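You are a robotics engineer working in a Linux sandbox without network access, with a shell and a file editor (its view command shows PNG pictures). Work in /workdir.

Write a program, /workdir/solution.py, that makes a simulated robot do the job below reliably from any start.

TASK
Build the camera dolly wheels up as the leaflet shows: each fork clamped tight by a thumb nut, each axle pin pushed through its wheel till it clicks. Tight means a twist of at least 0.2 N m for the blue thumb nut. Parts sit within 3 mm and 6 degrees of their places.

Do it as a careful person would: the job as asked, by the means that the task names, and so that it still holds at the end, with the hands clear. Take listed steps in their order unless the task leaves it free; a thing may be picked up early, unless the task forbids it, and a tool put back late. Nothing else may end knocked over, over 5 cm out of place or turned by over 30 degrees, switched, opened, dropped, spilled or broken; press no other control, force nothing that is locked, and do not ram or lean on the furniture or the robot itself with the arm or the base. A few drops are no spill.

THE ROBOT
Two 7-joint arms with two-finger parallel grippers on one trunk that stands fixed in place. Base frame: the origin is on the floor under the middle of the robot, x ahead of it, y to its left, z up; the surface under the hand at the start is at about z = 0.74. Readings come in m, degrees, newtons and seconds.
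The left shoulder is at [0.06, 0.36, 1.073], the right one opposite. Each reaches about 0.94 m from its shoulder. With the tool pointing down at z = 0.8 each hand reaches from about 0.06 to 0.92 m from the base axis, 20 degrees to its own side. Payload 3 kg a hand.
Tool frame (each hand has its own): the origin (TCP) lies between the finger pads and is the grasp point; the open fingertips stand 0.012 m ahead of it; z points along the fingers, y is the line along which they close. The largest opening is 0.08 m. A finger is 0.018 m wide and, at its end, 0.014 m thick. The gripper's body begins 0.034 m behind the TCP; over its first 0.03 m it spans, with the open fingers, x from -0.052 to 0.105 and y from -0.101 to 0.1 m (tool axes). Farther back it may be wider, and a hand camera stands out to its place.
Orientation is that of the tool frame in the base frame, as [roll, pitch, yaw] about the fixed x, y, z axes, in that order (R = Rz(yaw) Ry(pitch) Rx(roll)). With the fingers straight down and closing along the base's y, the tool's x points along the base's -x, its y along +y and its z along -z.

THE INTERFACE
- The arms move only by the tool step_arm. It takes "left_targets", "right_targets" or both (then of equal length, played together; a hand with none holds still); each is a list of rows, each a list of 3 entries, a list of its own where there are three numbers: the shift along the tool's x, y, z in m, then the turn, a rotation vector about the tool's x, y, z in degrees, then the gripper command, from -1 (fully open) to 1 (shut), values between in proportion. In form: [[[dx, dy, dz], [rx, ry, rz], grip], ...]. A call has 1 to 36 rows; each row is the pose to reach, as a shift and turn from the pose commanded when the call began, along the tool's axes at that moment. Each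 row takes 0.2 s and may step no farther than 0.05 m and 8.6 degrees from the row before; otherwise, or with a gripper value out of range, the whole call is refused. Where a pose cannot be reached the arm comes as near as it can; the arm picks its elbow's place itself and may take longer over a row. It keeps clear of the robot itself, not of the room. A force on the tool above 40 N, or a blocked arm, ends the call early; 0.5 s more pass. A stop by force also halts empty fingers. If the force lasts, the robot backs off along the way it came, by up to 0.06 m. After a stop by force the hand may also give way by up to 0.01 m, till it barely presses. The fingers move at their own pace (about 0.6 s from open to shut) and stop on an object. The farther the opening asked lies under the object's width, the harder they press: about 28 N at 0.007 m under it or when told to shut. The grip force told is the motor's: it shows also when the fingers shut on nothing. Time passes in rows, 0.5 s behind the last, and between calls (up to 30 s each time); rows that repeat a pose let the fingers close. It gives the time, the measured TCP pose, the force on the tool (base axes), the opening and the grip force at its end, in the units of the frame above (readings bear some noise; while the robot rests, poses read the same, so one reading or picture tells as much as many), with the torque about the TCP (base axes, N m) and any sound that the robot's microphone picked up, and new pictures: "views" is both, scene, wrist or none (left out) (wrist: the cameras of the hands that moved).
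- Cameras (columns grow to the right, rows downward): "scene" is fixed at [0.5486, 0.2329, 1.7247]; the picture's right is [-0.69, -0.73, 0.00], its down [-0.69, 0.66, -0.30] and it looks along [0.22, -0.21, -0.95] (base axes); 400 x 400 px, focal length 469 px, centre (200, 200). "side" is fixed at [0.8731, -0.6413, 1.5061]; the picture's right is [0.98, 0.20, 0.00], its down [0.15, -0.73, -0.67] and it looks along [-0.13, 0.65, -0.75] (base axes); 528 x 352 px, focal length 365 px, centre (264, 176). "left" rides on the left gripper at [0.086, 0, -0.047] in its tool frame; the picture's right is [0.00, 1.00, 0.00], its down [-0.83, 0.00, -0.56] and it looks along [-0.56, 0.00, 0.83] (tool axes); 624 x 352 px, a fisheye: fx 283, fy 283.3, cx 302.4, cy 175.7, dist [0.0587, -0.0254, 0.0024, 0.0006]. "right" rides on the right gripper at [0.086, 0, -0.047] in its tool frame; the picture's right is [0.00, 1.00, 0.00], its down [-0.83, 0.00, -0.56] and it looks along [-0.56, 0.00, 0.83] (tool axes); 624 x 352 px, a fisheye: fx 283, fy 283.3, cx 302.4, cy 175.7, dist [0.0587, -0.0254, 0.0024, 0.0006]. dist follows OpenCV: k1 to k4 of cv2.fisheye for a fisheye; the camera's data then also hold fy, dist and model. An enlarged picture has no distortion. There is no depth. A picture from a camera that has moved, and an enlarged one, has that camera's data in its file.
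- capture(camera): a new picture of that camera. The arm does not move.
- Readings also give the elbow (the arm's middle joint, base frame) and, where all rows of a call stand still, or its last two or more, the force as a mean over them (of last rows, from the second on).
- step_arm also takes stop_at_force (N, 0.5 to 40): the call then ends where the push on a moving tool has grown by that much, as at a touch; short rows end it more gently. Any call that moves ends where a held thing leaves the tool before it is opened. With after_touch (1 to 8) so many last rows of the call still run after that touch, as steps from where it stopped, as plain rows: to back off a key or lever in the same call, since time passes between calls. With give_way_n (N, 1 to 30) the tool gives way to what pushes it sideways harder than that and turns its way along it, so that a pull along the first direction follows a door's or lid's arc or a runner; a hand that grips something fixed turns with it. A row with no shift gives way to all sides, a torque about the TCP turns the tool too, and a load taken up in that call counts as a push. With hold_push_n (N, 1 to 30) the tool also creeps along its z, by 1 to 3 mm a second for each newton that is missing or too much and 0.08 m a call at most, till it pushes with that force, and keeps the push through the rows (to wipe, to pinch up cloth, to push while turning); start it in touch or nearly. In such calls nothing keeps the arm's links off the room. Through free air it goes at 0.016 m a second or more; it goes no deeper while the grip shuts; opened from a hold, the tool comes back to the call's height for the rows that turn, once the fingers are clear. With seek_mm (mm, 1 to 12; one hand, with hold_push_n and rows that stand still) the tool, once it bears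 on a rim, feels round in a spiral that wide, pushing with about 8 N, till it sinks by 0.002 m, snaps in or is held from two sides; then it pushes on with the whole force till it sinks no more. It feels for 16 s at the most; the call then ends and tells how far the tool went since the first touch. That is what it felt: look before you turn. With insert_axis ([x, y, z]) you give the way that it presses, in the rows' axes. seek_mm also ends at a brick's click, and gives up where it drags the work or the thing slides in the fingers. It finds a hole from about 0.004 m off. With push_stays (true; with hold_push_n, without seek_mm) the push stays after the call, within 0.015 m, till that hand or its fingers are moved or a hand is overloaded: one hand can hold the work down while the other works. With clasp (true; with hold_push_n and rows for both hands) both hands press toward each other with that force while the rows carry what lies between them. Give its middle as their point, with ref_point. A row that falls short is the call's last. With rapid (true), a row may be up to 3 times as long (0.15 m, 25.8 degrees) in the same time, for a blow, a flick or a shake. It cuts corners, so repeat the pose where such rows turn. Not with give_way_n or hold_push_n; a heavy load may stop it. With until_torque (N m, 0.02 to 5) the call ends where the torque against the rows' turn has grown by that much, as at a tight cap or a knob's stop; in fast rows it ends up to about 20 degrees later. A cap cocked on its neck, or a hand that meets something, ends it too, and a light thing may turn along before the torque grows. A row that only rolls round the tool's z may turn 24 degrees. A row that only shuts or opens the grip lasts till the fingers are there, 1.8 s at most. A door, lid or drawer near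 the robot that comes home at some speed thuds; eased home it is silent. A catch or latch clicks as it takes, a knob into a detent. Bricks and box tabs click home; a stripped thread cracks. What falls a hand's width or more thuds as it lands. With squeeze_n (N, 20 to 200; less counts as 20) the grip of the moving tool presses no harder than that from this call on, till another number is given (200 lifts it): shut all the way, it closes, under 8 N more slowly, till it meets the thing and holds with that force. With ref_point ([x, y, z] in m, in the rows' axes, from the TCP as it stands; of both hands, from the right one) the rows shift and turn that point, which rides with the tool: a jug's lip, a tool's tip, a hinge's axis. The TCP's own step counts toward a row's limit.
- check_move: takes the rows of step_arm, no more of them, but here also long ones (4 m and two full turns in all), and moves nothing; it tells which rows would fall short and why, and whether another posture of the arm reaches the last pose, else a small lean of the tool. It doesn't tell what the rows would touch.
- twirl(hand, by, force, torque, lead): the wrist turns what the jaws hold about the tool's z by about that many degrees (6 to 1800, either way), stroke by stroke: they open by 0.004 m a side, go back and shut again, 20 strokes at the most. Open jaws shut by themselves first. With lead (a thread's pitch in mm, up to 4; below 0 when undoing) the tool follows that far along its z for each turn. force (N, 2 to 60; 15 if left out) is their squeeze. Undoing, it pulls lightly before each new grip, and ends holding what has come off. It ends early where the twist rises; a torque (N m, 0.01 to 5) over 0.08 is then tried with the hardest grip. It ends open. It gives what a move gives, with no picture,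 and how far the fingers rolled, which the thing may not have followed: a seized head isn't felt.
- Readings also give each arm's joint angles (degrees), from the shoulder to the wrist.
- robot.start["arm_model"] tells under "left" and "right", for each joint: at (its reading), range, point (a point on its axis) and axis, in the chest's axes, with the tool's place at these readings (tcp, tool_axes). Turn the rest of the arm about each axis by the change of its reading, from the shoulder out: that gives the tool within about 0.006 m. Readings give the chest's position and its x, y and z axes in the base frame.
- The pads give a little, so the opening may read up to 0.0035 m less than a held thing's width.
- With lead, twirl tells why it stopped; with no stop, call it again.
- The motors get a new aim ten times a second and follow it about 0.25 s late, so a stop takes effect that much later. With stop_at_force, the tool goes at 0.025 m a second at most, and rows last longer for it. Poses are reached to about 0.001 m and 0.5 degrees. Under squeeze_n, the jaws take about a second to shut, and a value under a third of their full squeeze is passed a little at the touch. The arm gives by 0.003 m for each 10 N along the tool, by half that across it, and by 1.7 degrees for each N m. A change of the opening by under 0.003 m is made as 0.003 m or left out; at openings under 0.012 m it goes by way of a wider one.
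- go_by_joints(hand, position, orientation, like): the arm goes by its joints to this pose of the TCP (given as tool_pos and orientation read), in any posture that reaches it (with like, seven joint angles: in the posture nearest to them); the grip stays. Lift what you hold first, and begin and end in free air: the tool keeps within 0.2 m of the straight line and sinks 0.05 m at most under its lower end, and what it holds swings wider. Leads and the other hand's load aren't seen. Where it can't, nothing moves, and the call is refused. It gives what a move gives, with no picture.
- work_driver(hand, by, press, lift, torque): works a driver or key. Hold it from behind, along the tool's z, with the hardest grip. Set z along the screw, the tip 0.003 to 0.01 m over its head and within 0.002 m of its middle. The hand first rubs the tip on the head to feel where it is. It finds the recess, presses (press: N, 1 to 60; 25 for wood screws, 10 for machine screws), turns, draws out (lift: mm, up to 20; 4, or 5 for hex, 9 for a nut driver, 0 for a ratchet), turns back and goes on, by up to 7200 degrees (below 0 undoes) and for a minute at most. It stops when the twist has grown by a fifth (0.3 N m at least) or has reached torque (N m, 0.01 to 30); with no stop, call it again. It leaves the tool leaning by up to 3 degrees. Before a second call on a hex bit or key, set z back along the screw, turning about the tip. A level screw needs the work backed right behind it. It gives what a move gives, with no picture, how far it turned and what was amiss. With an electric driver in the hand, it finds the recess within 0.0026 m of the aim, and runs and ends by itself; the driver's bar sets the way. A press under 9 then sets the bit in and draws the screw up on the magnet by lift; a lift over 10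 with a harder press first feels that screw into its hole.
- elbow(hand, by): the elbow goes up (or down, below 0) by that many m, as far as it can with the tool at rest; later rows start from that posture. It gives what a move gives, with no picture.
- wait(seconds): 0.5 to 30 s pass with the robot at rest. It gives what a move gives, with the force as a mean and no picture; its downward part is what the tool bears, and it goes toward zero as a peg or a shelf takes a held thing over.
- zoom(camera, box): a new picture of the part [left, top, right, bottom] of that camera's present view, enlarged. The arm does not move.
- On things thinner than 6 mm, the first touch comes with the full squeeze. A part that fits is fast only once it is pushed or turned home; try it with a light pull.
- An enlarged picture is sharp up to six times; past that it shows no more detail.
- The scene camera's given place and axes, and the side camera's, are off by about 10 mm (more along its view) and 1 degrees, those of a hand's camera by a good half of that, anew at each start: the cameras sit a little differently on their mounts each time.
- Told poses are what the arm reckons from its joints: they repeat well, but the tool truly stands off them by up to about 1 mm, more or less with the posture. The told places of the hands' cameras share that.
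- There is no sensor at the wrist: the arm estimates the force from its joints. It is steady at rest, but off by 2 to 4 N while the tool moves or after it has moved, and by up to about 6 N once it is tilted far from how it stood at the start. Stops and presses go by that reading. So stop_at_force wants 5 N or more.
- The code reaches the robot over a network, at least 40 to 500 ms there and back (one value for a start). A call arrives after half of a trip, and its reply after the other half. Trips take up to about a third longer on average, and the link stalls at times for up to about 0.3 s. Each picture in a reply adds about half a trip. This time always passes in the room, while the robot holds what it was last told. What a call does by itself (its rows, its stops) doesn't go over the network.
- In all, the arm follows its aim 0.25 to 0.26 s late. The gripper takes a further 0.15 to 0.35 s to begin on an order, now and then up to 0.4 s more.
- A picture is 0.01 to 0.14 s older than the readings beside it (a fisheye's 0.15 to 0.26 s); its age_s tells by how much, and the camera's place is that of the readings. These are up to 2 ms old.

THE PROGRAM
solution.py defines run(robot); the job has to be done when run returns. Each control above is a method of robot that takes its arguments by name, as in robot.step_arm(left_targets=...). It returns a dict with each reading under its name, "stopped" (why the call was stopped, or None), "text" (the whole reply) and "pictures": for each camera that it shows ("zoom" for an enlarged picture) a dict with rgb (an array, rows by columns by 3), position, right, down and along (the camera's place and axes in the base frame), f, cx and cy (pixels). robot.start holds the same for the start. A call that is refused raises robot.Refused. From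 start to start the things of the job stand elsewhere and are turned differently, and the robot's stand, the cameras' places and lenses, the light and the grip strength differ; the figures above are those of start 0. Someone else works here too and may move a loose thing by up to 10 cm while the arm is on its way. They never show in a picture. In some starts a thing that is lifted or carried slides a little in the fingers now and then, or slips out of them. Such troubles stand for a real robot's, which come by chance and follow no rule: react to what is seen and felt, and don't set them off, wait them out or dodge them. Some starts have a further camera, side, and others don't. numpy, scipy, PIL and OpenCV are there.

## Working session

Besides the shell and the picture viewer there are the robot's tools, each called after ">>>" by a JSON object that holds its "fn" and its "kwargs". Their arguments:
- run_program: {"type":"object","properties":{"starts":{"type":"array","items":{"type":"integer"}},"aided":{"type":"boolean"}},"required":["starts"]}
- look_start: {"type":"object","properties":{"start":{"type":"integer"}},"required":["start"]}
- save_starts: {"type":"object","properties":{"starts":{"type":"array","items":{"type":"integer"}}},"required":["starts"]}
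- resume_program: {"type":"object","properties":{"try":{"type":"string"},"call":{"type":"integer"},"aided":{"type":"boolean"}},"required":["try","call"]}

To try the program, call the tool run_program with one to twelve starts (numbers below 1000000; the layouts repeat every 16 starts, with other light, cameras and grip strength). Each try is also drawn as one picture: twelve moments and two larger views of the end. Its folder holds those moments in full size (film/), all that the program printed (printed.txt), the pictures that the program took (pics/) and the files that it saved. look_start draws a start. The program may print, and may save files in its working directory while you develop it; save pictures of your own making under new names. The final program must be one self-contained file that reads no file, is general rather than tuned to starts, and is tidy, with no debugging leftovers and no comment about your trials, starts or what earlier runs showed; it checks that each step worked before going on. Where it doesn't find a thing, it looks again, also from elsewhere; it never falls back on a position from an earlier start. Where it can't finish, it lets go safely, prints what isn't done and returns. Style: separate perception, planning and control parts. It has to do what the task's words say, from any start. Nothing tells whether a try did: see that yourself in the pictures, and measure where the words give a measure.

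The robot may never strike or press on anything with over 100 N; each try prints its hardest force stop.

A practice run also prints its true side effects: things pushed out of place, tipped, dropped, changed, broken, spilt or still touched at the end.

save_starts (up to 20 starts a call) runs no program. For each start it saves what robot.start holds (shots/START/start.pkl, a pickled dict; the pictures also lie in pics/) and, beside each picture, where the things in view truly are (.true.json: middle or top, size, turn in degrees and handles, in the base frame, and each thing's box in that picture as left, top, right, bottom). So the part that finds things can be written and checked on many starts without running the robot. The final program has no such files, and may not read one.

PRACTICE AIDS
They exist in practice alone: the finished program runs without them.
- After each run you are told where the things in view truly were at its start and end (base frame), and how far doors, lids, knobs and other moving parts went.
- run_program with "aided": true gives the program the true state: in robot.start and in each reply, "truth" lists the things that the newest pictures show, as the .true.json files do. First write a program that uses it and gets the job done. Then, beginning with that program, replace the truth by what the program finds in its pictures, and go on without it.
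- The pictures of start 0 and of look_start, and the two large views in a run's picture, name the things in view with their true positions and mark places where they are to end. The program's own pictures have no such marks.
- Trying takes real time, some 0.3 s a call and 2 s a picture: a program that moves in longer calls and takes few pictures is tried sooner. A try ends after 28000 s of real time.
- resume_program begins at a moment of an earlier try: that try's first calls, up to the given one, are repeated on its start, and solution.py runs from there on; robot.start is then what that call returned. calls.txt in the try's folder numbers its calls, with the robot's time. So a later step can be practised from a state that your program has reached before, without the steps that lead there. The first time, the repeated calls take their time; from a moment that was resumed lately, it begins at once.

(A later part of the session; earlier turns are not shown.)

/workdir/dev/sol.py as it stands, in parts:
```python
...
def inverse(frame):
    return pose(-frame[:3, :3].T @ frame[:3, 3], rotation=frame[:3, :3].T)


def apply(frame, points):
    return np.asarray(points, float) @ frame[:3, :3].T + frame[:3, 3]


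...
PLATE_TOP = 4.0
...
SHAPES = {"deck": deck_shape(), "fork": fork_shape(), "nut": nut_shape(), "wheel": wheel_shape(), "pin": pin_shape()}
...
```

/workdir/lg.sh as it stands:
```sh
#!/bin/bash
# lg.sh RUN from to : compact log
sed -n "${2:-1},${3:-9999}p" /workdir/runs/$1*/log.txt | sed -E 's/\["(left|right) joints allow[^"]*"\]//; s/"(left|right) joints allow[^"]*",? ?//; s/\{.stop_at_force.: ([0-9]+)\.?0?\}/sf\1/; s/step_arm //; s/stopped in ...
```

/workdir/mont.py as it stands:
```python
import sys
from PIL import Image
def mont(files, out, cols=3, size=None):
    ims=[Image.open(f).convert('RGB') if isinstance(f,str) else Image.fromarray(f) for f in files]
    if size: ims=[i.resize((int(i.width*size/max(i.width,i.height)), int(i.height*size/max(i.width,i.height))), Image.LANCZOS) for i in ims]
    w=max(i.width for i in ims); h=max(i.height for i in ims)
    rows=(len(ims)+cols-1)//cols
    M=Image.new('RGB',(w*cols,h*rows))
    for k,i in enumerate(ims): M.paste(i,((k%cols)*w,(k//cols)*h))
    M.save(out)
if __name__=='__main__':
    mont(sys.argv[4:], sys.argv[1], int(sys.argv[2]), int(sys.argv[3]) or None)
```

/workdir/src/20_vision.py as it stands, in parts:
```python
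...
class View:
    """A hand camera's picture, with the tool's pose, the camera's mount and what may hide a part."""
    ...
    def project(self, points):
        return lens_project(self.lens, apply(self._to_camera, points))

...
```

```bash
cd /workdir && ./lg.sh 016 661 900
```

```text
 958.8 #423 == mount_wheel left near left 
 958.8 #423 == place left wheel near left 36.0 5
 958.8 #423 == bring left wheel near left 
 962.2 #424 l 15 [615.7 3.5 851.6] hd 11.3 F [0.3, -1.7, -0.5] Tz -0.02 w 0.0/32 j7 44.8 stopped in row 14 (left hand): the held thing left the tool; ['stopped in row 14 (left hand): the hel
 962.2 #424 !! bring the left arm was stopped: stopped in row 14 (left hand): the held thing left the tool; 
 962.2 #424 !! place the left arm was stopped: stopped in row 14 (left hand): the held thing left the tool; 
 962.2 #424 !! mount_wheel the left arm was stopped: stopped in row 14 (left hand): the held thing left the tool; 
 962.2 #424 !! advance the left arm was stopped: stopped in row 14 (left hand): the held thing left the tool; 
 962.2 #424 == recover wheel 0
 963.6 #425 l 2 [615.6 3.8 851.6] hd 11.3 F [0.5, -1.5, -0.3] Tz -0.02 w 29.9/0 j7 44.8 
 964.6 #426 l 2 [615.5 4. 859.8] hd 11.3 F [0.8, -0.8, -0.8] Tz -0.22 w 29.9/0 j7 44.7 
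 964.6 #426 == overview left 0
 967.4 #427 l 10 [695.4 273.4 985.5] hd 0.1 F [0.4, 0.2, 0.2] Tz -0.12 w 29.9/0 j7 6.5 
 967.4 #428 look 62
 970.0 #429 l 9 [694. 22.1 983.3] hd -0.3 F [0.9, 0.3, -1.0] Tz -0.08 w 29.9/0 j7 26.6 
 970.0 #430 look 63
 970.0 #430 == note_deck 
 970.0 #430 detect 62 deck 3.2s 0.17[812.9 235.4]/0
 970.0 #430 detect 63 deck 3.2s 0.42[670.3 -89.6]/99
 970.0 #430 == note_parts wheel
 970.0 #430 detect 62 wheel 0.4s 0.80[885.1 242.7]/115 0.27[859.9 235.1]/95
 970.0 #430 detect 63 wheel 0.5s 0.86[665.6 26.2]/97 0.38[635.9 20.3]/106
 970.0 #430 == advance wheel
 970.0 #430 == fetch left wheel near left
 978.7 #431 l 2 [694.2 22.6 983.5] hd -0.2 F [0.9, 0.1, -0.9] Tz -0.09 w 33.0/0 j7 26.6 
 980.3 #432 l 5 [665. 26.6 856.3] hd 7.1 F [0.6, 1.3, -0.1] Tz -0.02 w 33.0/0 j7 36.6 
 980.3 #433 look 64
 980.3 #433 relocate 64 wheel 0.92 [-0.2 -0.5 0.1 -0. -0. 0.3] at [666.1 26. 771.1] 97.3 col 1.00
 981.5 #434 l 2 [666.6 25.8 822.2] hd 7.6 F [-0.3, 0.4, 0.9] Tz -0.13 w 33.0/0 j7 37.3 
 983.9 #435 l 9 sf8 [665.9 25.9 793.7] hd 7.1 F [0.7, 0.6, -0.5] Tz 0.11 w 33.0/0 j7 36.7 
 985.3 #436 l 2 [665.9 25.9 793.9] hd 7.1 F [1.0, 0.9, 0.1] Tz 0.1 w 17.7/42 j7 36.7 
 986.7 #437 l 4 [665.8 26. 825.7] hd 7.1 F [0.7, 0.3, -1.7] Tz -0.09 w 17.7/42 j7 36.6 
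 986.7 #437 == mount_wheel left near left 
 986.7 #437 == place left wheel near left 36.0 5
 986.7 #437 == bring left wheel near left 
 988.5 #438 l 6 [616.3 8.1 845.9] hd 9.0 F [0.5, 0.5, -1.0] Tz -0.11 w 17.7/42 j7 42.4 
 988.5 #439 look 65
 988.5 #439 held_pose 65 wheel 0.94 [ 0.4 -0.3 1.3 0. 0.1 0.1] at [616.1 7.7 824.2] -80.9 col 0.88
 988.5 #439 relocate 65 fork 0.72 [-0.8 -0.2 0. 0. -0. 1.7] at [603.3 -50.8 748. ] 101.0 col 1.00
 988.5 #439 == set_down left wheel 36.0 5
 989.8 #440 l 2 [593. 3.2 843.4] hd 11.0 F [2.0, 0.6, -0.7] Tz 0.01 w 17.7/42 j7 45.3 
 990.8 #441 l 2 [592.6 4.1 837.2] hd 10.9 F [1.6, 1.0, -0.7] Tz -0.08 w 17.7/42 j7 45.5 
 993.7 #442 l 11 sf8 [592.6 3.6 801.4] hd 10.9 F [0.4, 0.3, -0.2] Tz 0.06 w 17.7/42 j7 45.7 TOUCH11
 995.1 #443 l 2 [592.5 3.7 801.4] hd 10.9 F [0.4, 0.1, -0.4] Tz 0.03 w 29.6/0 j7 45.7 
 996.5 #444 l 4 [592.4 3.6 841.8] hd 10.9 F [1.4, 0.3, -0.5] Tz -0.16 w 29.6/0 j7 45.6 
 996.5 #444 == inspect left near left wheel [0. 0. 1.] 4
 997.5 #445 l 2 [581.5 -19.2 842. ] hd 10.9 F [0.9, 1.0, -0.7] Tz -0.08 w 29.6/0 j7 48.0 
 997.5 #446 look 66
 997.5 #446 relocate 66 fork 0.82 [-0. 0.4 0. 0. -0. -0. ] at [603. -50.9 748. ] 101.0 col 1.00
 997.5 #446 along_its_way 66 wheel 0.67 [ 0.3 0.1 -0.8 -0. 0.4 -0.5]
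 997.5 #446 == advance wheel
 997.5 #446 == fetch left wheel far left
 999.5 #447 l 2 [581.9 -19.1 842.3] hd 10.9 F [0.9, 1.0, -0.5] Tz -0.05 w 32.8/0 j7 48.0 
1004.3 #448 l 20 [846.1 218.5 850.4] hd -147.0 F [1.2, 0.9, -0.3] Tz -0.14 w 32.8/0 j7 -114.4 
1005.3 #449 l 2 [858.7 230.7 851.2] hd -154.9 F [0.4, 0.7, 0.5] Tz -0.1 w 32.8/0 j7 -123.1 
1005.3 #450 look 67
1005.3 #450 relocate 67 wheel 0.92 [ 2.1 -2.2 -0. 0. 0. 1.2] at [886.2 245.5 771. ] 116.2 col 0.75
1006.7 #451 l 3 [870.6 237.7 819.2] hd -153.9 F [1.2, 0.4, -0.5] Tz -0.12 w 32.8/0 j7 -123.8 
1009.1 #452 l 9 sf8 [879. 241.5 792.6] hd -153.9 F [0.4, 0.3, 0.1] Tz 0.03 w 32.8/0 j7 -125.2 
1010.5 #453 l 2 [879. 241.6 792.6] hd -153.4 F [1.0, 0.6, 0.7] Tz 0.09 w 17.7/42 j7 -124.7 
1011.9 #454 l 4 [878.9 241.9 824.3] hd -153.4 F [0.3, 0.4, -1.6] Tz -0.18 w 17.7/42 j7 -125.1 
1011.9 #454 == mount_wheel left far left 
1011.9 #454 == place left wheel far left 36.0 5
1011.9 #454 == bring left wheel far left 
1016.6 #455 l 20 [752.6 60.3 861.4] hd -12.8 F [1.4, 1.7, -1.1] Tz -0.06 w 17.7/42 j7 12.9 
1018.2 #456 l 5 [731.3 30.6 843.5] hd 10.6 F [0.8, 1.3, -1.2] Tz -0.11 w 17.7/42 j7 38.1 
1018.2 #457 look 68
1018.2 #457 held_pose 68 wheel 0.84 [ 0. 0.3 -0.4 -0. 0.2 -0.1] at [731.7 30.7 820.1] -79.5 col 0.50
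1018.2 #457 relocate 68 fork 0.72 [-1.8 0.2 -0.1 0. 0. 0.2] at [720.9 -29.8 747.9] 101.1 col 1.00
1018.2 #457 == set_down left wheel 36.0 5
1019.6 #458 l 2 [709.5 23.6 846. ] hd 11.4 F [0.3, 0.4, -1.3] Tz -0.03 w 17.7/42 j7 40.8 
1020.6 #459 l 2 [710.1 24.8 839.1] hd 11.5 F [0.4, 1.0, -1.8] Tz -0.08 w 17.7/42 j7 40.7 
1023.4 #460 l 11 sf8 [710.7 23.7 802.5] hd 11.1 F [-2.4, 1.3, 6.2] Tz 0.06 w 17.7/42 j7 40.4 
1025.3 #461 l 2 [710.7 23.7 802.5] hd 11.0 F [0.4, 0.1, 0.0] Tz 0.06 w 29.6/0 j7 40.2 
1026.7 #462 l 4 [710.2 24. 839.3] hd 11.0 F [1.5, 1.0, -1.9] Tz -0.17 w 29.6/0 j7 40.2 
1026.7 #462 == inspect left far left wheel [0. 0. 1.] 4
1027.6 #463 l 2 [699.3 0.5 842.7] hd 11.1 F [1.1, 0.4, -0.9] Tz 0.02 w 29.6/0 j7 42.8 
1027.6 #464 look 69
1027.6 #464 relocate 69 fork 0.88 [-1.6 -1. 0.1 -0. -0. -0.1] at [722.2 -31.2 748. ] 101.0 col 1.00
1027.6 #464 along_its_way 69 wheel 0.86 [ 0.2 0. -0.7 -0. -0.3 -0.2]
1027.6 #464 == advance wheel
1032.1 #465 l 16 [518.8 400.1 961.2] hd 0.3 F [1.0, 0.2, 0.1] Tz -0.07 w 29.6/0 j7 -3.8 
1032.1 #465 == fetch right wheel near right
1033.1 #466 r 2 [ 519.5 -399.7 959.9] hd 0.1 F [0.8, -2.0, -1.0] Tz -0.15 w 31.2/0 j7 -0.9 
1036.3 #467 r 12 [ 851.7 -283.8 855.7] hd 27.6 F [1.2, -1.5, -0.3] Tz -0.02 w 31.2/0 j7 -30.9 
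1036.3 #468 look 70
1036.3 #468 relocate 70 wheel 0.92 [-0.6 0.6 -0.1 -0. 0. 0.5] at [ 857.9 -281.6 770.9] 118.0 col 0.75
1037.6 #469 r 2 [ 853.4 -284.1 821.1] hd 28.0 F [0.6, -1.8, 0.1] Tz 0.08 w 31.2/0 j7 -31.4 
1039.8 #470 r 8 sf8 [ 856.5 -282.1 794.9] hd 28.1 F [-0.6, -2.8, 0.6] Tz 0.13 w 31.2/0 j7 -30.8 
1041.2 #471 r 2 [ 856.5 -282.1 794.8] hd 28.1 F [-0.6, -2.3, 0.7] Tz 0.11 w 17.4/42 j7 -30.8 
1042.5 #472 r 4 [ 856.5 -282.4 826.9] hd 28.0 F [-0.3, -2.0, 0.0] Tz -0.1 w 17.4/42 j7 -30.7 
1042.5 #472 == mount_wheel right near right 
1042.5 #472 == place right wheel near right 36.0 5
1042.5 #472 == bring right wheel near right 
1045.3 #473 r 11 [ 655.5 -201.6 844.6] hd 11.0 F [1.1, -1.6, 0.8] Tz 0.11 w 17.4/42 j7 -9.3 
1045.3 #474 look 71
1045.3 #474 held_pose 71 wheel 0.91 [ 0.1 -0.9 -2. -0. -0. 0.1] at [ 654.6 -201.8 819.6] -78.9 col 0.88
1045.3 #474 relocate 71 fork 0.75 [-1.6 -3.4 0.1 0. -0. 0.8] at [ 619.9 -151.5 748.1] -78.2 col 1.00
1045.3 #474 == set_down right wheel 36.0 5
1047.1 #475 r 2 [ 633.1 -205.1 847.4] hd 11.5 F [-0.2, -0.4, -1.4] Tz 0.11 w 17.4/42 j7 -10.1 
1048.1 #476 r 2 [ 631.1 -205.1 841.2] hd 11.9 F [-0.5, -1.4, -0.1] Tz 0.16 w 17.4/42 j7 -10.8 
1051.1 #477 r 12 sf8 [ 631.7 -205. 803.7] hd 12.0 F [1.0, -0.9, 0.8] Tz 0.19 w 17.4/42 j7 -12.4 TOUCH12
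1052.5 #478 r 2 [ 631.7 -205. 803.7] hd 12.0 F [1.0, -1.4, 0.8] Tz 0.13 w 30.4/0 j7 -12.4 
1053.9 #479 r 4 [ 632.1 -205.1 844. ] hd 12.0 F [0.9, -0.2, -1.3] Tz -0.12 w 30.4/0 j7 -10.3 
1053.9 #479 == inspect right near right wheel [0. 0. 1.] 4
1054.9 #480 r 2 [ 612.4 -188.7 843. ] hd 12.0 F [0.7, -0.7, 1.1] Tz -0.05 w 30.4/0 j7 -8.0 
1054.9 #481 look 72
1054.9 #481 relocate 72 fork 0.80 [-0.8 0.1 0.1 0. -0. 0. ] at [ 619.9 -150.6 748.1] -78.2 col 1.00
1054.9 #481 along_its_way 72 wheel 0.88 [ 0. 0.1 -1.1 -0. -0.3 -0. ]
1054.9 #481 == advance pin
1054.9 #481 == fetch right pin near right
1056.8 #482 r 2 [ 612.5 -188.9 843. ] hd 12.0 F [0.7, -0.7, 1.1] Tz -0.05 w 27.6/0 j7 -8.1 
1060.7 #483 r 16 [ 782.3 -373.4 823.3] hd 118.3 F [2.5, -2.3, -0.7] Tz 0.07 w 27.6/0 j7 -121.7 
1060.7 #484 look 73
1060.7 #484 relocate 73 pin 0.91 [ 0.7 -1.5 -0.1 0. -0. -0.2] at [ 777.9 -366.5 755.4] -61.7 col 1.00
1061.9 #485 r 2 [ 782.1 -374.8 790. ] hd 118.3 F [-0.5, -1.9, 0.9] Tz -0.01 w 27.6/0 j7 -122.0 
1064.3 #486 r 9 sf8 [ 782.6 -374.7 761.6] hd 118.3 F [1.6, -1.5, -2.0] Tz 0.13 w 27.6/0 j7 -122.8 
1065.7 #487 r 2 [ 782.6 -374.4 761.6] hd 118.3 F [3.0, -1.6, -2.1] Tz 0.08 w 14.6/42 j7 -122.4 
1067.1 #488 r 4 [ 782.8 -374.3 793.8] hd 118.3 F [-0.5, -1.6, -1.0] Tz -0.08 w 14.6/42 j7 -122.2 
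1067.1 #488 == mount_pin right near right 
1067.1 #488 == bring right pin near right 
1069.7 #489 r 10 [ 628.6 -193.3 834.7] hd 101.7 F [1.3, -1.8, -1.2] Tz 0.06 w 14.6/42 j7 -89.2 
1069.7 #490 look 74
1069.7 #490 held_pose 74 pin 0.88 [-0.2 -0.2 -0.1 -0. 0.8 0.3] at [ 626.5 -184.3 828.1] -78.0 col 1.00
1069.7 #490 relocate 74 fork 0.66 [-0. 0.1 0. 0. 0. -0.2] at [ 620. -150.6 748.1] -78.4 col 1.00
1072.0 #491 r 6 [ 645.4 -273.3 786.6] hd 101.3 F [0.4, -1.6, 0.2] Tz 0.03 w 14.6/42 j7 -98.0 
1073.0 #492 r 2 [ 644.2 -266.9 786.4] hd 101.3 F [1.6, -2.6, -0.1] Tz -0.07 w 14.6/42 j7 -97.2 
1075.2 #493 r 8 sf15 [ 639. -243.5 786.8] hd 101.2 F [1.5, -7.3, 0.3] Tz -0.15 w 14.6/42 j7 -94.5 
1077.0 #494 r 2 [ 639. -243.5 786.7] hd 101.3 F [0.5, -1.6, 0.3] Tz -0.16 w 27.6/0 j7 -94.6 
1078.4 #495 r 4 [ 638.1 -241.2 826.9] hd 101.3 F [0.1, -2.0, -1.4] Tz -0.08 w 27.6/0 j7 -93.5 
1078.4 #495 == inspect right near right pin [1. 0. 0.] 26
1081.6 #496 r 13 [ 642.3 -181.7 843.6] hd -168.5 F [1.0, -2.4, -0.3] Tz 0.0 w 27.6/0 j7 -168.5 
1081.6 #497 look 75
1081.6 #497 relocate 75 fork 0.85 [ 0.3 -0.1 -0. -0. -0. 0.1] at [ 620. -150.9 748.1] -78.3 col 1.00
1081.6 #497 along_its_way 75 pin 0.77 [15.1 0. -0.3 0. 0.1 -0. ]
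1081.6 #497 == squeeze_pin right near right 15.131430999605868
1083.6 #498 r 2 [ 642.3 -181.6 843.5] hd -168.6 F [1.0, -2.4, -0.3] Tz 0.0 w 80.1/0 j7 -168.5 
1084.8 #499 r 3 [ 634.5 -221.2 820.6] hd -168.1 F [0.2, 1.2, 0.0] Tz 0.0 w 80.1/0 j7 -172.5 
1087.0 #500 r 8 sf8 [ 635.1 -221.3 795.8] hd -168.1 F [-0.4, -2.2, -0.2] Tz 0.18 w 80.1/0 j7 -171.6 
1094.2 #501 r 9 [ 634.2 -217.7 796.2] hd -168.3 F [0.9, -7.7, 0.3] Tz 0.33 w 47.1/42 j7 -171.7 ['heard: snap']
1095.2 #502 r 2 [ 634.2 -217.6 796.2] hd -168.4 F [0.9, -7.5, 0.1] Tz 0.3 w 47.1/42 j7 -171.6 
1096.9 #503 r 2 [ 634.2 -217.7 796.2] hd -168.3 F [-0.5, -1.0, -2.0] Tz 0.06 w 64.2/0 j7 -171.6 
1098.1 #504 r 3 [ 633.3 -213.3 825.8] hd -168.3 F [1.7, -1.6, -0.6] Tz -0.11 w 64.2/0 j7 -171.6 
1098.1 #504 == inspect right near right pin [1. 0. 0.] 26
1099.3 #505 r 3 [ 642. -182.1 842.9] hd -168.3 F [1.1, -2.4, -1.2] Tz 0.01 w 64.2/0 j7 -169.7 
1099.3 #506 look 76
1099.3 #506 relocate 76 fork 0.76 [ 4.5 -0.5 -0.1 -0. -0. 0.4] at [ 620.4 -155.4 748. ] -77.9 col 1.00
1099.3 #506 along_its_way 76 pin 0.92 [-0.1 -0.2 -0.1 0. -0. -0.2]
1099.3 #506 == advance pin
1104.7 #507 r 20 [ 550.2 -345.7 945.4] hd 48.0 F [0.8, -2.9, -0.6] Tz -0.06 w 64.2/0 j7 -46.6 
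1106.7 #508 r 7 [ 519.5 -399.9 959.7] hd 0.0 F [1.0, -2.7, -1.2] Tz 0.01 w 64.2/0 j7 -4.3 
1106.7 #508 == fetch left pin near left
1107.7 #509 l 2 [518.8 399.7 961.1] hd 0.3 F [1.1, -0.6, -1.2] Tz -0.01 w 29.6/0 j7 -3.7 
1110.7 #510 l 12 [767.3 238.6 824.1] hd -64.4 F [1.6, -0.3, 0.1] Tz -0.04 w 29.6/0 j7 -51.5 
1110.7 #511 look 77
1110.7 #511 relocate 77 pin 0.93 [ 0.3 0.3 -0. -0. -0. -0.2] at [770.4 230.4 755.5] 115.3 col 1.00
1112.2 #512 l 2 [766.4 238.4 790.4] hd -64.8 F [0.8, 0.8, -1.5] Tz -0.12 w 29.6/0 j7 -51.4 
1114.5 #513 l 9 sf8 [766.8 238.5 761.3] hd -64.8 F [-0.1, 1.2, 0.2] Tz 0.12 w 29.6/0 j7 -51.3 
1116.0 #514 l 2 [766.7 238.5 761.1] hd -64.8 F [-0.3, 1.2, 0.2] Tz 0.12 w 14.6/42 j7 -51.3 
1117.3 #515 l 4 [766.4 238.8 794.1] hd -64.7 F [0.6, 1.2, -1.5] Tz -0.18 w 14.6/42 j7 -51.4 
1117.3 #515 == mount_pin left near left 
1117.3 #515 == bring left pin near left 
1120.3 #516 l 12 [590.1 -14.6 833.9] hd -77.8 F [0.2, -0.2, -1.0] Tz -0.17 w 14.6/42 j7 -35.3 
1120.3 #517 look 78
1120.3 #517 held_pose 78 pin 0.98 [-0.5 0.6 -0.6 -0. -1.2 -0.4] at [591.5 -24. 826.7] 101.8 col 0.89
1120.3 #517 relocate 78 fork 0.79 [ 0.7 -3.6 0. -0. 0. -0.5] at [602.7 -56.2 748.1] 101.6 col 1.00
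1122.7 #518 l 6 [578.3 66.7 786.7] hd -78.0 F [0.5, 0.5, -0.6] Tz -0.07 w 14.6/42 j7 -40.7 
1123.6 #519 l 2 [579.6 59.8 786.8] hd -78.0 F [0.6, 0.6, -0.9] Tz -0.02 w 14.6/42 j7 -40.6 
1125.8 #520 l 8 sf15 [583.9 37.6 786.9] hd -78.2 F [-2.3, 3.8, 0.3] Tz -0.17 w 14.6/42 j7 -38.8 
1127.7 #521 l 2 [583.9 37.6 786.9] hd -78.2 F [0.4, 1.0, -0.3] Tz -0.08 w 27.6/0 j7 -38.8 
1129.1 #522 l 4 [584. 36. 827.1] hd -78.2 F [-0.6, -0.1, -1.2] Tz -0.19 w 27.6/0 j7 -39.5 
1129.1 #522 == inspect left near left pin [1. 0. 0.] 26
1132.4 #523 l 13 [611.2 -18.8 843.2] hd -168.2 F [-0.4, 0.1, -0.3] Tz -0.12 w 27.6/0 j7 -117.5 
1132.4 #524 look 79
1132.4 #524 relocate 79 fork 0.85 [ 0.5 -0.2 0. -0. -0. 0. ] at [602.9 -55.6 748.1] 101.6 col 1.00
1132.4 #524 along_its_way 79 pin 0.79 [15.7 -0.1 -0.4 -0. 0.1 -0. ]
1132.4 #524 == squeeze_pin left near left 15.676369204690445
1134.8 #525 l 2 [611.2 -18.9 843.2] hd -168.2 F [-0.3, 0.1, -0.5] Tz -0.12 w 79.8/0 j7 -117.4 
1136.0 #526 l 3 [588.1 14.9 820.6] hd -168.2 F [0.6, 0.1, -0.6] Tz -0.09 w 79.8/0 j7 -117.3 
1138.2 #527 l 8 sf8 [588.3 14.8 795.6] hd -168.5 F [1.6, 0.6, 0.1] Tz 0.1 w 79.8/0 j7 -116.4 
1145.4 #528 l 9 [589. 10.3 796.2] hd -168.6 F [-3.6, 10.3, 5.6] Tz -0.09 w 47.1/42 j7 -116.2 ['heard: snap']
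1146.4 #529 l 2 [589. 10.3 796.2] hd -168.6 F [-2.1, 8.8, 4.6] Tz -0.06 w 47.1/42 j7 -116.2 
1148.2 #530 l 2 [589. 10.4 796.3] hd -168.6 F [1.6, 0.9, -0.4] Tz -0.05 w 64.2/0 j7 -116.2 
1149.4 #531 l 3 [590.1 7.5 825.5] hd -168.6 F [-0.1, -0.3, -1.9] Tz -0.14 w 64.2/0 j7 -117.3 
1149.4 #531 == inspect left near left pin [1. 0. 0.] 26
1150.6 #532 l 3 [609.5 -18.6 843.6] hd -168.6 F [0.2, 0.9, -0.6] Tz -0.16 w 64.2/0 j7 -117.8 
1150.6 #533 look 80
1150.6 #533 relocate 80 fork 0.75 [ 4.3 0.5 0.1 0. 0. -0.7] at [601.5 -51.5 748.2] 100.9 col 1.00
1150.6 #533 along_its_way 80 pin 0.92 [-0. 0.2 -0.1 -0. -0.1 0.2]
1150.6 #533 == advance pin
1150.6 #533 == fetch left pin far left
1152.7 #534 l 2 [609.7 -18.4 843.6] hd -168.6 F [0.2, 0.8, -0.8] Tz -0.16 w 28.1/0 j7 -117.8 
1156.5 #535 l 16 [803.8 257. 823. ] hd -64.1 F [0.6, 0.3, -1.0] Tz -0.07 w 28.1/0 j7 -52.7 
1156.5 #536 look 81
1156.5 #536 relocate 81 pin 0.92 [ 0.4 0.4 -0. 0. -0. -0.3] at [808.2 248.3 755.5] 115.3 col 0.78
1157.8 #537 l 2 [805. 256.3 790.4] hd -64.6 F [-0.1, 0.9, -0.1] Tz -0.01 w 28.1/0 j7 -53.1 
1160.2 #538 l 9 sf8 [804.1 256.1 762.3] hd -64.6 F [0.5, 0.5, -0.7] Tz 0.02 w 28.1/0 j7 -53.0 
1161.6 #539 l 2 [803.9 256.2 762.3] hd -64.6 F [0.1, 1.0, -0.9] Tz 0.02 w 14.6/42 j7 -52.9 
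1163.0 #540 l 4 [804.1 256.3 794.3] hd -64.6 F [1.3, 1.1, -2.0] Tz -0.19 w 14.6/42 j7 -52.9 
1163.0 #540 == mount_pin left far left 
1163.0 #540 == bring left pin far left 
1165.9 #541 l 11 [710. 14.5 834. ] hd -79.3 F [-0.4, -0.4, -0.4] Tz -0.07 w 14.6/42 j7 -45.3 
1165.9 #542 look 82
1165.9 #542 held_pose 82 pin 0.83 [-0.6 0.5 -0.6 -0. -0. -0.3] at [711.2 4.9 826.9] 100.4 col 0.89
1165.9 #542 relocate 82 fork 0.81 [-1.8 -0.2 0. -0. 0. 0.5] at [719.9 -30.5 748.2] 101.4 col 1.00
1168.0 #543 l 6 [696.1 93.2 787.8] hd -78.4 F [0.8, 1.4, -2.0] Tz -0.06 w 14.6/42 j7 -48.2 
1169.0 #544 l 2 [696.6 86.2 786.7] hd -78.4 F [0.3, 0.7, -1.6] Tz -0.04 w 14.6/42 j7 -47.7 
1171.2 #545 l 8 sf15 [701.5 62.3 787.1] hd -78.4 F [-2.9, 4.6, 0.7] Tz -0.24 w 14.6/42 j7 -46.5 
1172.8 #546 l 2 [701.4 62.4 787. ] hd -78.4 F [0.2, 0.6, -0.6] Tz -0.15 w 27.6/0 j7 -46.4 
1174.2 #547 l 4 [702.4 61.5 827.2] hd -78.4 F [-0.8, -1.0, -1.7] Tz -0.06 w 27.6/0 j7 -46.7 
1174.2 #547 == inspect left far left pin [1. 0. 0.] 26
1177.4 #548 l 13 [727.8 6.7 843.7] hd -168.4 F [0.1, 0.4, 0.1] Tz -0.12 w 27.6/0 j7 -128.6 
1177.4 #549 look 83
1177.4 #549 relocate 83 fork 0.87 [-0.5 -0.1 0. -0. 0. -0.3] at [720.1 -31. 748.2] 101.1 col 1.00
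1177.4 #549 along_its_way 83 pin 0.85 [15.6 -0.1 -0.4 -0. 0.1 0. ]
1177.4 #549 == squeeze_pin left far left 15.642180849469511
1179.8 #550 l 2 [727.8 6.9 843.7] hd -168.3 F [0.1, 0.5, 0.2] Tz -0.12 w 80.1/0 j7 -128.5 
1181.0 #551 l 3 [706.6 39.8 820.5] hd -168.8 F [0.8, 0.2, -0.2] Tz -0.11 w 80.1/0 j7 -128.3 
1183.2 #552 l 8 sf8 [706.4 38.8 795.9] hd -168.9 F [0.0, -0.9, 0.4] Tz 0.13 w 80.1/0 j7 -127.6 
1190.4 #553 l 9 [708.2 34.9 795.8] hd -168.9 F [-1.9, 5.2, 1.4] Tz -0.15 w 47.1/42 j7 -127.4 ['heard: snap']
1191.5 #554 l 2 [708.2 34.8 795.8] hd -168.9 F [-1.7, 5.1, 1.4] Tz -0.16 w 47.1/42 j7 -127.3 
1193.3 #555 l 2 [708.2 34.9 795.8] hd -168.9 F [0.8, -0.7, -0.7] Tz -0.11 w 64.2/0 j7 -127.3 
1194.5 #556 l 3 [707.2 31.6 825.7] hd -168.9 F [0.7, 0.0, -1.7] Tz -0.06 w 64.2/0 j7 -127.7 
1194.5 #556 == inspect left far left pin [1. 0. 0.] 26
1195.7 #557 l 3 [728.1 6.2 843. ] hd -168.9 F [-0.5, 1.2, 0.3] Tz -0.13 w 64.2/0 j7 -128.9 
1195.7 #558 look 84
1195.7 #558 relocate 84 fork 0.79 [ 3.9 -0.7 0.1 0. -0. 0.1] at [720.1 -27.1 748.3] 101.2 col 1.00
1195.7 #558 along_its_way 84 pin 0.90 [-0.1 0.2 -0. -0. -0.2 0.3]
1201.4 #559 l 20 [558.7 328.7 948.9] hd -30.7 F [0.9, -0.6, 0.1] Tz -0.06 w 64.2/0 j7 -27.0 
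1203.0 #560 l 5 [521.4 400.6 960.4] hd -0.1 F [0.3, 0.6, -1.4] Tz -0.14 w 64.2/0 j7 -5.4 
1204.0 #561 r 2 [ 520.1 -400.3 959.6] hd 0.1 F [2.5, -1.5, 0.1] Tz -0.02 w 64.2/0 j7 -4.4 
1204.0 #561 END real 2256s pics 84
```

```bash
cd /workdir && for d in runs/015_start* runs/016_start16; do echo $d $(stat -c '%w' $d | cut -c12-19) $(stat -c '%y' $d/film.png | cut -c12-19) $(tail -1 $d/calls.txt | cut -c1-60); done; ls runs; grep -l twirl runs/*/calls.txt; nproc; free -m
```

```text
runs/015_start16 09:13:29 00:00:00 12 20.2 s step_arm
runs/015_start17 09:12:58 00:00:00 12 21.0 s step_arm
runs/015_start18 09:13:29 00:00:00 12 25.1 s step_arm
runs/015_start19 09:13:29 00:00:00 12 20.2 s step_arm
runs/015_start20 09:12:58 00:00:00 12 21.1 s step_arm
runs/015_start21 09:14:01 00:00:00 12 23.6 s step_arm
runs/015_start22 09:13:28 00:00:00 12 20.9 s step_arm
runs/015_start23 09:12:58 00:00:00 12 24.1 s step_arm
runs/015_start24 09:14:00 00:00:00 12 25.0 s step_arm
runs/015_start25 09:14:01 00:00:00 12 20.5 s step_arm
runs/015_start26 09:14:00 00:00:00 12 19.9 s step_arm
runs/015_start27 09:12:58 00:00:00 12 19.6 s step_arm
runs/016_start16 09:29:05 00:00:00 561 1204.0 s step_arm
002_start1
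003_start0
004_start0
005_start0
006_start0
007_start0
008_start0
009_start0
010_start0
011_start0
012_start0
013_start0
014_start0
015_start16
015_start17
015_start18
015_start19
015_start20
015_start21
015_start22
015_start23
015_start24
015_start25
015_start26
015_start27
016_start16
runs/007_start0/calls.txt
runs/008_start0/calls.txt
runs/009_start0/calls.txt
runs/010_start0/calls.txt
runs/011_start0/calls.txt
runs/012_start0/calls.txt
2
               total        used        free      shared  buff/cache   available
Mem:            3984         238        3838          13          62        3746
Swap:              0           0           0
```

```bash
cd /workdir && grep -h -i -B1 -A3 twirl runs/0*/printed.txt | cut -c1-400 | head -60; grep -h twirl runs/*/calls.txt | cut -c1-200 | head -20
```

```text
   zoom [221. 215. 341. 335.] 1262.8 421.5 -172.2 (624, 624, 3)
twirl t=86.7 [0.7624, 0.0203, 0.7736] [-179.6, -0.4, -20.7] F [0.7, -2.1, 0.9] T [0.11, -0.01, -0.06] w 0.039 0.1 None {}
   >> ['left_mean force: [0.64, -1.71, 0.83]', 'left_joint angles: [11.9, 70.7, 26.0, 54.3, -29.1, 60.0, -164.2]', 'fingers rolled: 720.0', 'strokes: 5'] ['stopped', 'text', 'time_s', 'fingers rolled', 'strokes', 'truth', 'pictures']
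   zoom [223. 206. 343. 326.] 1289.7 417.6 -133.9 (624, 624, 3)
twirl t=137.5 [0.7625, 0.0208, 0.7748] [-179.9, -0.5, -21.2] F [1.9, -2.5, 2.3] T [0.18, -0.02, -0.06] w 0.0386 0.0 None {}
   >> ['left_mean force: [1.15, -1.73, 0.75]', 'left_joint angles: [11.6, 70.4, 26.1, 54.8, -28.8, 59.7, -165.0]', 'fingers rolled: 720.0', 'strokes: 5'] ['stopped', 'text', 'time_s', 'fingers rolled', 'strokes', 'truth', 'pictures']
   zoom [224. 203. 344. 323.] 1298.0 407.2 -125.4 (624, 624, 3)
twirl t=187.3 [0.762, 0.0203, 0.7741] [179.8, -0.6, -21.2] F [0.5, -3.0, -0.1] T [0.25, -0.05, 0.09] w 0.0386 0.1 None {}
   >> ['left_mean force: [0.79, -2.09, 0.05]', 'left_joint angles: [11.3, 70.4, 26.6, 55.1, -29.0, 59.4, -164.9]', 'fingers rolled: 720.0', 'strokes: 5'] ['stopped', 'text', 'time_s', 'fingers rolled', 'strokes', 'truth', 'pictures']
   zoom [222. 204. 342. 324.] 1293.2 422.8 -130.2 (624, 624, 3)
twirl t=243.1 [0.7607, 0.0204, 0.7758] [179.7, -0.7, -21.3] F [-0.5, -1.0, -0.6] T [0.17, -0.21, 0.03] w 0.0386 0.1 None {}
   >> ['left_mean force: [0.24, -0.37, 0.33]', 'left_joint angles: [11.0, 69.8, 26.8, 56.2, -29.2, 59.0, -164.7]', 'fingers rolled: 720.0', 'strokes: 5'] ['stopped', 'text', 'time_s', 'fingers rolled', 'strokes', 'truth', 'pictures']
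   zoom [221. 199. 341. 319.] 1309.0 428.5 -103.7 (624, 624, 3)
37 86.7 s twirl
39 137.5 s twirl
41 187.3 s twirl
43 243.1 s twirl
37 86.7 s twirl
39 137.5 s twirl
41 187.3 s twirl
43 243.1 s twirl
37 86.7 s twirl
39 137.5 s twirl
41 187.3 s twirl
43 243.1 s twirl
150 400.6 s twirl
37 86.7 s twirl
39 137.5 s twirl
41 187.3 s twirl
43 243.1 s twirl
37 86.7 s twirl
39 137.5 s twirl
41 187.3 s twirl
```

```bash
cd /workdir && for r in 008 009 010; do echo "--- $r"; tail -22 runs/${r}_start0/printed.txt | cut -c1-420; done; sed -n '146,152p' runs/009_start0/calls.txt
```

```text
--- 008
 t=250.4 [0.7609, 0.0184, 0.7699] [179.9, 0.3, 179.9] F [2.4, -7.4, 3.8] T [0.34, -0.32, -0.07] w 0.0374 0.0 None {}
grip t=251.9 [0.7606, 0.0209, 0.7688] [-179.8, 0.0, 180.0] F [-0.2, -3.3, 3.8] T [0.17, -0.33, 0.05] w 0.0254 28.6 None {}
[-180.0, 0.0, 172.6] [0.02, -0.34, 0.14] [-0.1, -2.6, 4.5] 0.025 None [] [([0.799, -0.048, 0.75], -111.0)] [([0.761, 0.021, 0.761], -133.0)]
[-179.7, -0.2, 164.7] [0.12, -0.11, 0.31] [-0.1, -3.2, 4.3] 0.025 None [] [([0.799, -0.048, 0.75], -111.0)] [([0.761, 0.021, 0.761], -135.0)]
[-179.9, -0.2, 156.6] [0.11, -0.3, 0.29] [-1.1, -1.9, 4.5] 0.025 None [] [([0.799, -0.048, 0.75], -111.0)] [([0.761, 0.021, 0.761], -138.0)]
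[180.0, -0.1, 148.6] [0.12, -0.17, 0.12] [0.7, -3.3, 3.3] 0.0246 None [] [([0.799, -0.048, 0.75], -111.0)] [([0.761, 0.021, 0.761], -138.0)]
[-180.0, 0.0, 140.7] [0.02, -0.11, 0.2] [2.2, -2.7, 3.4] 0.025 None [] [([0.799, -0.048, 0.75], -111.0)] [([0.761, 0.021, 0.761], -138.0)]
[-179.8, 0.0, 132.8] [0.09, -0.32, 0.07] [-2.3, -1.3, 3.7] 0.0254 None [] [([0.799, -0.048, 0.75], -111.0)] [([0.761, 0.021, 0.761], -139.0)]
[-179.9, 0.0, 124.7] [0.12, -0.21, -0.04] [-4.2, -0.7, 5.7] 0.025 None [] [([0.799, -0.048, 0.75], -111.0)] [([0.761, 0.021, 0.761], -139.0)]
[-179.7, 0.1, 116.6] [0.01, -0.23, 0.18] [-1.2, -0.6, 5.6] 0.025 None [] [([0.799, -0.048, 0.75], -111.0)] [([0.761, 0.021, 0.761], -139.0)]
[-179.9, 0.0, 108.7] [0.26, -0.02, 0.15] [-4.2, -1.0, 5.8] 0.025 None [] [([0.799, -0.048, 0.75], -111.0)] [([0.761, 0.021, 0.761], -139.0)]
[180.0, 0.0, 100.7] [0.12, 0.02, 0.13] [2.7, -1.1, 4.3] 0.025 None [] [([0.799, -0.048, 0.75], -111.0)] [([0.761, 0.021, 0.761], -139.0)]
[-179.9, 0.2, 93.0] [0.27, -0.1, 0.34] [-2.4, 0.1, 5.8] 0.025 None [] [([0.799, -0.048, 0.75], -111.0)] [([0.761, 0.021, 0.761], -139.0)]
[180.0, 0.1, 84.6] [0.11, 0.0, 0.28] [1.4, -0.7, 4.8] 0.0254 None [] [([0.799, -0.048, 0.75], -111.0)] [([0.761, 0.021, 0.761], -140.0)]
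[179.9, 0.1, 76.7] [0.14, -0.01, 0.17] [1.2, -1.0, 3.9] 0.025 None [] [([0.799, -0.048, 0.75], -111.0)] [([0.761, 0.021, 0.761], -140.0)]
[179.9, 0.2, 68.8] [0.13, -0.03, 0.32] [2.5, -3.6, 3.7] 0.0246 None [] [([0.799, -0.048, 0.75], -111.0)] [([0.761, 0.021, 0.761], -140.0)]
[-180.0, 0.2, 60.8] [0.15, -0.18, 0.22] [2.5, -0.9, 3.4] 0.025 None [] [([0.799, -0.048, 0.75], -111.0)] [([0.761, 0.021, 0.761], -140.0)]
[180.0, 0.1, 52.8] [0.08, -0.17, 0.21] [1.4, -0.1, 3.8] 0.025 None [] [([0.799, -0.048, 0.75], -111.0)] [([0.761, 0.021, 0.761], -140.0)]
open t=268.2 [0.7618, 0.0219, 0.7691] [-180.0, 0.1, 52.9] F [0.6, 0.0, 0.3] T [0.1, -0.09, 0.07] w 0.0398 0.0 None {}
--- 009
 t=251.2 [0.7602, 0.0198, 0.7687] [-179.9, -0.1, -150.1] F [0.4, -0.6, -0.2] T [0.13, -0.15, -0.01] w 0.0386 0.0 None {}
rest (array([-0.01,  0.  ,  0.  , -0.01,  0.  ,  0.  ]), np.float64(-0.003))
air 0.05 [179.9, 0.4, -153.6] stopped in row 2 (left hand): the torque grew by the amount asked; the commanded pose is now the measured one (array([0.14, 0.13, 0.13, 0.14]), np.float64(0.135))
air 0.1 [-180.0, -0.1, -162.2] stopped in row 4 (left hand): the torque grew by the amount asked; the commanded pose is now the measured one (array([0.05, 0.05, 0.04, 0.04]), np.float64(0.045))
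air 0.15 [179.6, 0.3, -177.3] stopped in row 6 (left hand): the torque grew by the amount asked; the commanded pose is now the measured one (array([0.16, 0.16, 0.14, 0.15]), np.float64(0.152))
air 0.2 [-179.9, 0.0, 170.2] None (array([0.05, 0.05, 0.03, 0.03]), np.float64(0.04))
grip (array([0.  , 0.06, 0.07, 0.02, 0.12, 0.09]), np.float64(0.06))
nut 0.1 [180.0, 0.1, -150.6] [-0.07, -0.21, -0.06] stopped in row 2 (left hand): the torque grew by the amount asked; the commanded pose is now the measured one -111.0 ([0.762, 0.021, 0.761], -135.0) (array([-0.07, -0.03, -0.03,  0.01]), np.float64(-0.03))
nut 0.15 [-180.0, 0.1, -150.4] [0.09, 0.01, -0.08] stopped in row 2 (left hand): the torque grew by the amount asked; the commanded pose is now the measured one -111.0 ([0.762, 0.021, 0.761], -136.0) (array([-0.06, -0.07, -0.01, -0.07]), np.float64(-0.053))
nut 0.2 [-180.0, 0.1, -151.7] [0.0, -0.21, -0.15] stopped in row 2 (left hand): the torque grew by the amount asked; the commanded pose is now the measured one -111.0 ([0.762, 0.021, 0.761], -137.0) (array([-0.03, -0.02,  0.06,  0.  ]), np.float64(0.002))
nut 0.25 [-180.0, 0.1, -152.7] [0.2, -0.19, -0.13] stopped in row 2 (left hand): the torque grew by the amount asked; the commanded pose is now the measured one -111.0 ([0.762, 0.021, 0.761], -137.0) (array([-0.1 , -0.01,  0.05, -0.01]), np.float64(-0.017))
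nut 0.3 [180.0, 0.1, -154.7] [0.12, 0.01, -0.04] stopped in row 3 (left hand): the torque grew by the amount asked; the commanded pose is now the measured one -111.0 ([0.762, 0.021, 0.761], -138.0) (array([-0.02, -0.08,  0.05,  0.02]), np.float64(-0.008))
nut 0.35 [180.0, 0.5, 160.4] [0.2, -0.17, 0.16] None -111.0 ([0.762, 0.02, 0.761], -138.0) (array([0.1 , 0.02, 0.02, 0.01]), np.float64(0.038))
nut 0.4 [-179.9, -0.3, 160.6] [0.27, -0.06, 0.42] None -111.0 ([0.762, 0.021, 0.761], -139.0) (array([0.29, 0.26, 0.22, 0.29]), np.float64(0.265))
nut 0.5 [-179.8, 0.1, 160.2] [0.2, -0.07, 0.31] None -111.0 ([0.762, 0.02, 0.761], -140.0) (array([0.15, 0.13, 0.21, 0.2 ]), np.float64(0.172))
   >> ['left_mean force: [0.74, -0.43, -0.33]', 'fingers rolled: 2.0', 'strokes: 2', 'stopped: the twist at the wrist rose to the torque asked for']
([0.762, 0.02, 0.761], -140.0)
fast [179.9, 0.0, 138.3] [-0.11, -0.1, 0.18] -111.0 ([0.762, 0.021, 0.761], -141.0)
fast [180.0, -0.2, 66.2] [-0.03, -0.08, 0.13] -111.0 ([0.762, 0.02, 0.761], -141.0)
fast [-179.9, 0.1, -5.7] [0.22, -0.1, 0.23] -112.0 ([0.762, 0.021, 0.761], -142.0)
--- 010
grip t=251.3 [0.7615, 0.0204, 0.7754] [179.8, -0.2, 159.0] F [0.7, 0.5, 0.1] T [0.13, -0.1, 0.08] w 0.0246 28.2 None {}
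0.7754 3.5 | 0.7754 6.9 | 0.7754 10.3 | 0.7749 12.8 | 0.7748 15.7 | 0.7747 19.3 | 0.7746 23.2 | 0.7746 26.0 | open t=260.2 [0.7624, 0.0203, 0.7745] [-180.0, 0.2, 159.0] F [1.1, -0.6, -0.3] T [0.28, -0.03, 0.09] w 0.0355 0.0 None {}
   zoom [222.  88. 362. 228.] 1204.1 359.7 397.9 (624, 624, 3)
wheel t=269.5 [0.8613, 0.2901, 0.7938] [-179.8, 0.1, -153.6] F [1.8, -1.2, 1.4] T [0.15, -0.08, 0.02] w 0.0179 28.3 None {}
   zoom [187. 108. 387. 308.] 794.5 367.2 207.8 (624, 624, 3)
wheel down t=275.6 [0.7821, 0.0724, 0.8334] [-179.7, -0.1, 158.9] F [1.1, -0.6, 0.9] T [0.2, -0.16, -0.07] w 0.0179 28.5 stopped in row 6 (left hand): the force on the tool changed by as much as was asked; the commanded pose now lies on the row's line, as far along as the tool got {}
[([0.615, 0.029, 0.761], 96.0), ([0.784, 0.071, 0.811], -116.0), ([0.772, 0.047, 0.769], -111.0)]
   zoom [231.  86. 351. 206.] 1409.4 372.6 468.9 (624, 624, 3)
146 383.2 s wait
147 384.3 s wait
148 385.8 s step_arm
149 387.8 s step_arm
150 400.6 s twirl
151 403.5 s step_arm
152 406.6 s step_arm
```

```bash
cd /workdir && python3 mont.py m1.png 3 520 runs/016_start16/ov/0{22,23,26,37,38,16}.jpg
```

```text
(no output)
```

View /workdir/m1.png

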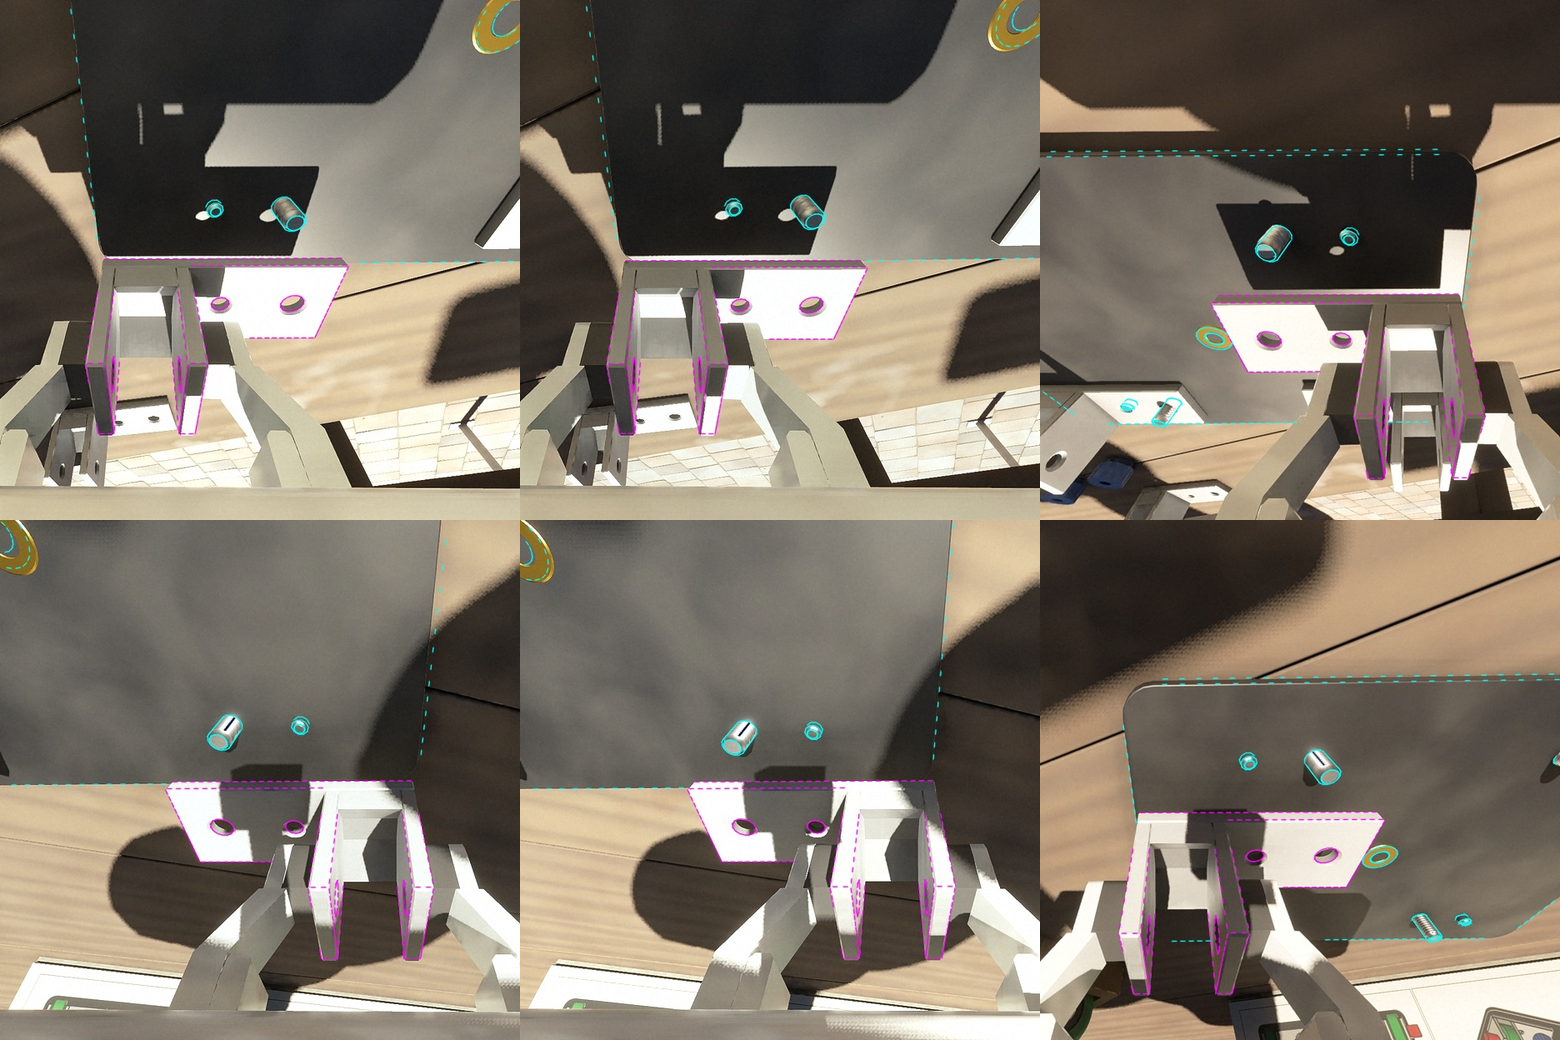

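```bash
cd /workdir
cat > dev/replay.py <<'E'
from pv import *
import glob
def load(run):
    d=glob.glob('/workdir/runs/%s*'%run)[0]
    return d,pickle.load(open(d+'/recs.pkl','rb'))
def view_of(d,r,blockers=True):
    pic=dict(r['lens']); pic['rgb']=np.ascontiguousarray(cv2.imread(d+'/ov/%03d.png'%r['idx'])[...,::-1])
    v=View(pic,r['tool'],inverse(r['tool'])@r['camera'],r['width'])
    if blockers: v.blockers+=[(SHAPES[k],f) for k,f in r['blockers']]
    return v
E
cd dev && cat > t5.py <<'E'
from replay import *
d,R=load('016')
ims=[]
for r in R:
    if r['kind']=='deck' and r['idx'] in (16,26,22,38,9,2,30):
        v=view_of(d,r); deck=r['result'][1] if r['name']=='relocate' else r['result'][0][1]
        g=np.mgrid[-16:16:.1,-16:16:.1].transpose(2,1,0)
        px=v.project(apply(deck,np.dstack([g,np.full(g.shape[:2],8.3)]))).astype(np.float32)
        im=cv2.remap(v.rgb,px,None,cv2.INTER_CUBIC)
        for rad in (43,83,100): cv2.circle(im,(160,160),rad,(0,255,255),1)
        ims.append(im)
cv2.imwrite('../m1.png',np.hstack(ims[:5])[...,::-1])
E
python3 t5.py
```

```text
(no output)
```

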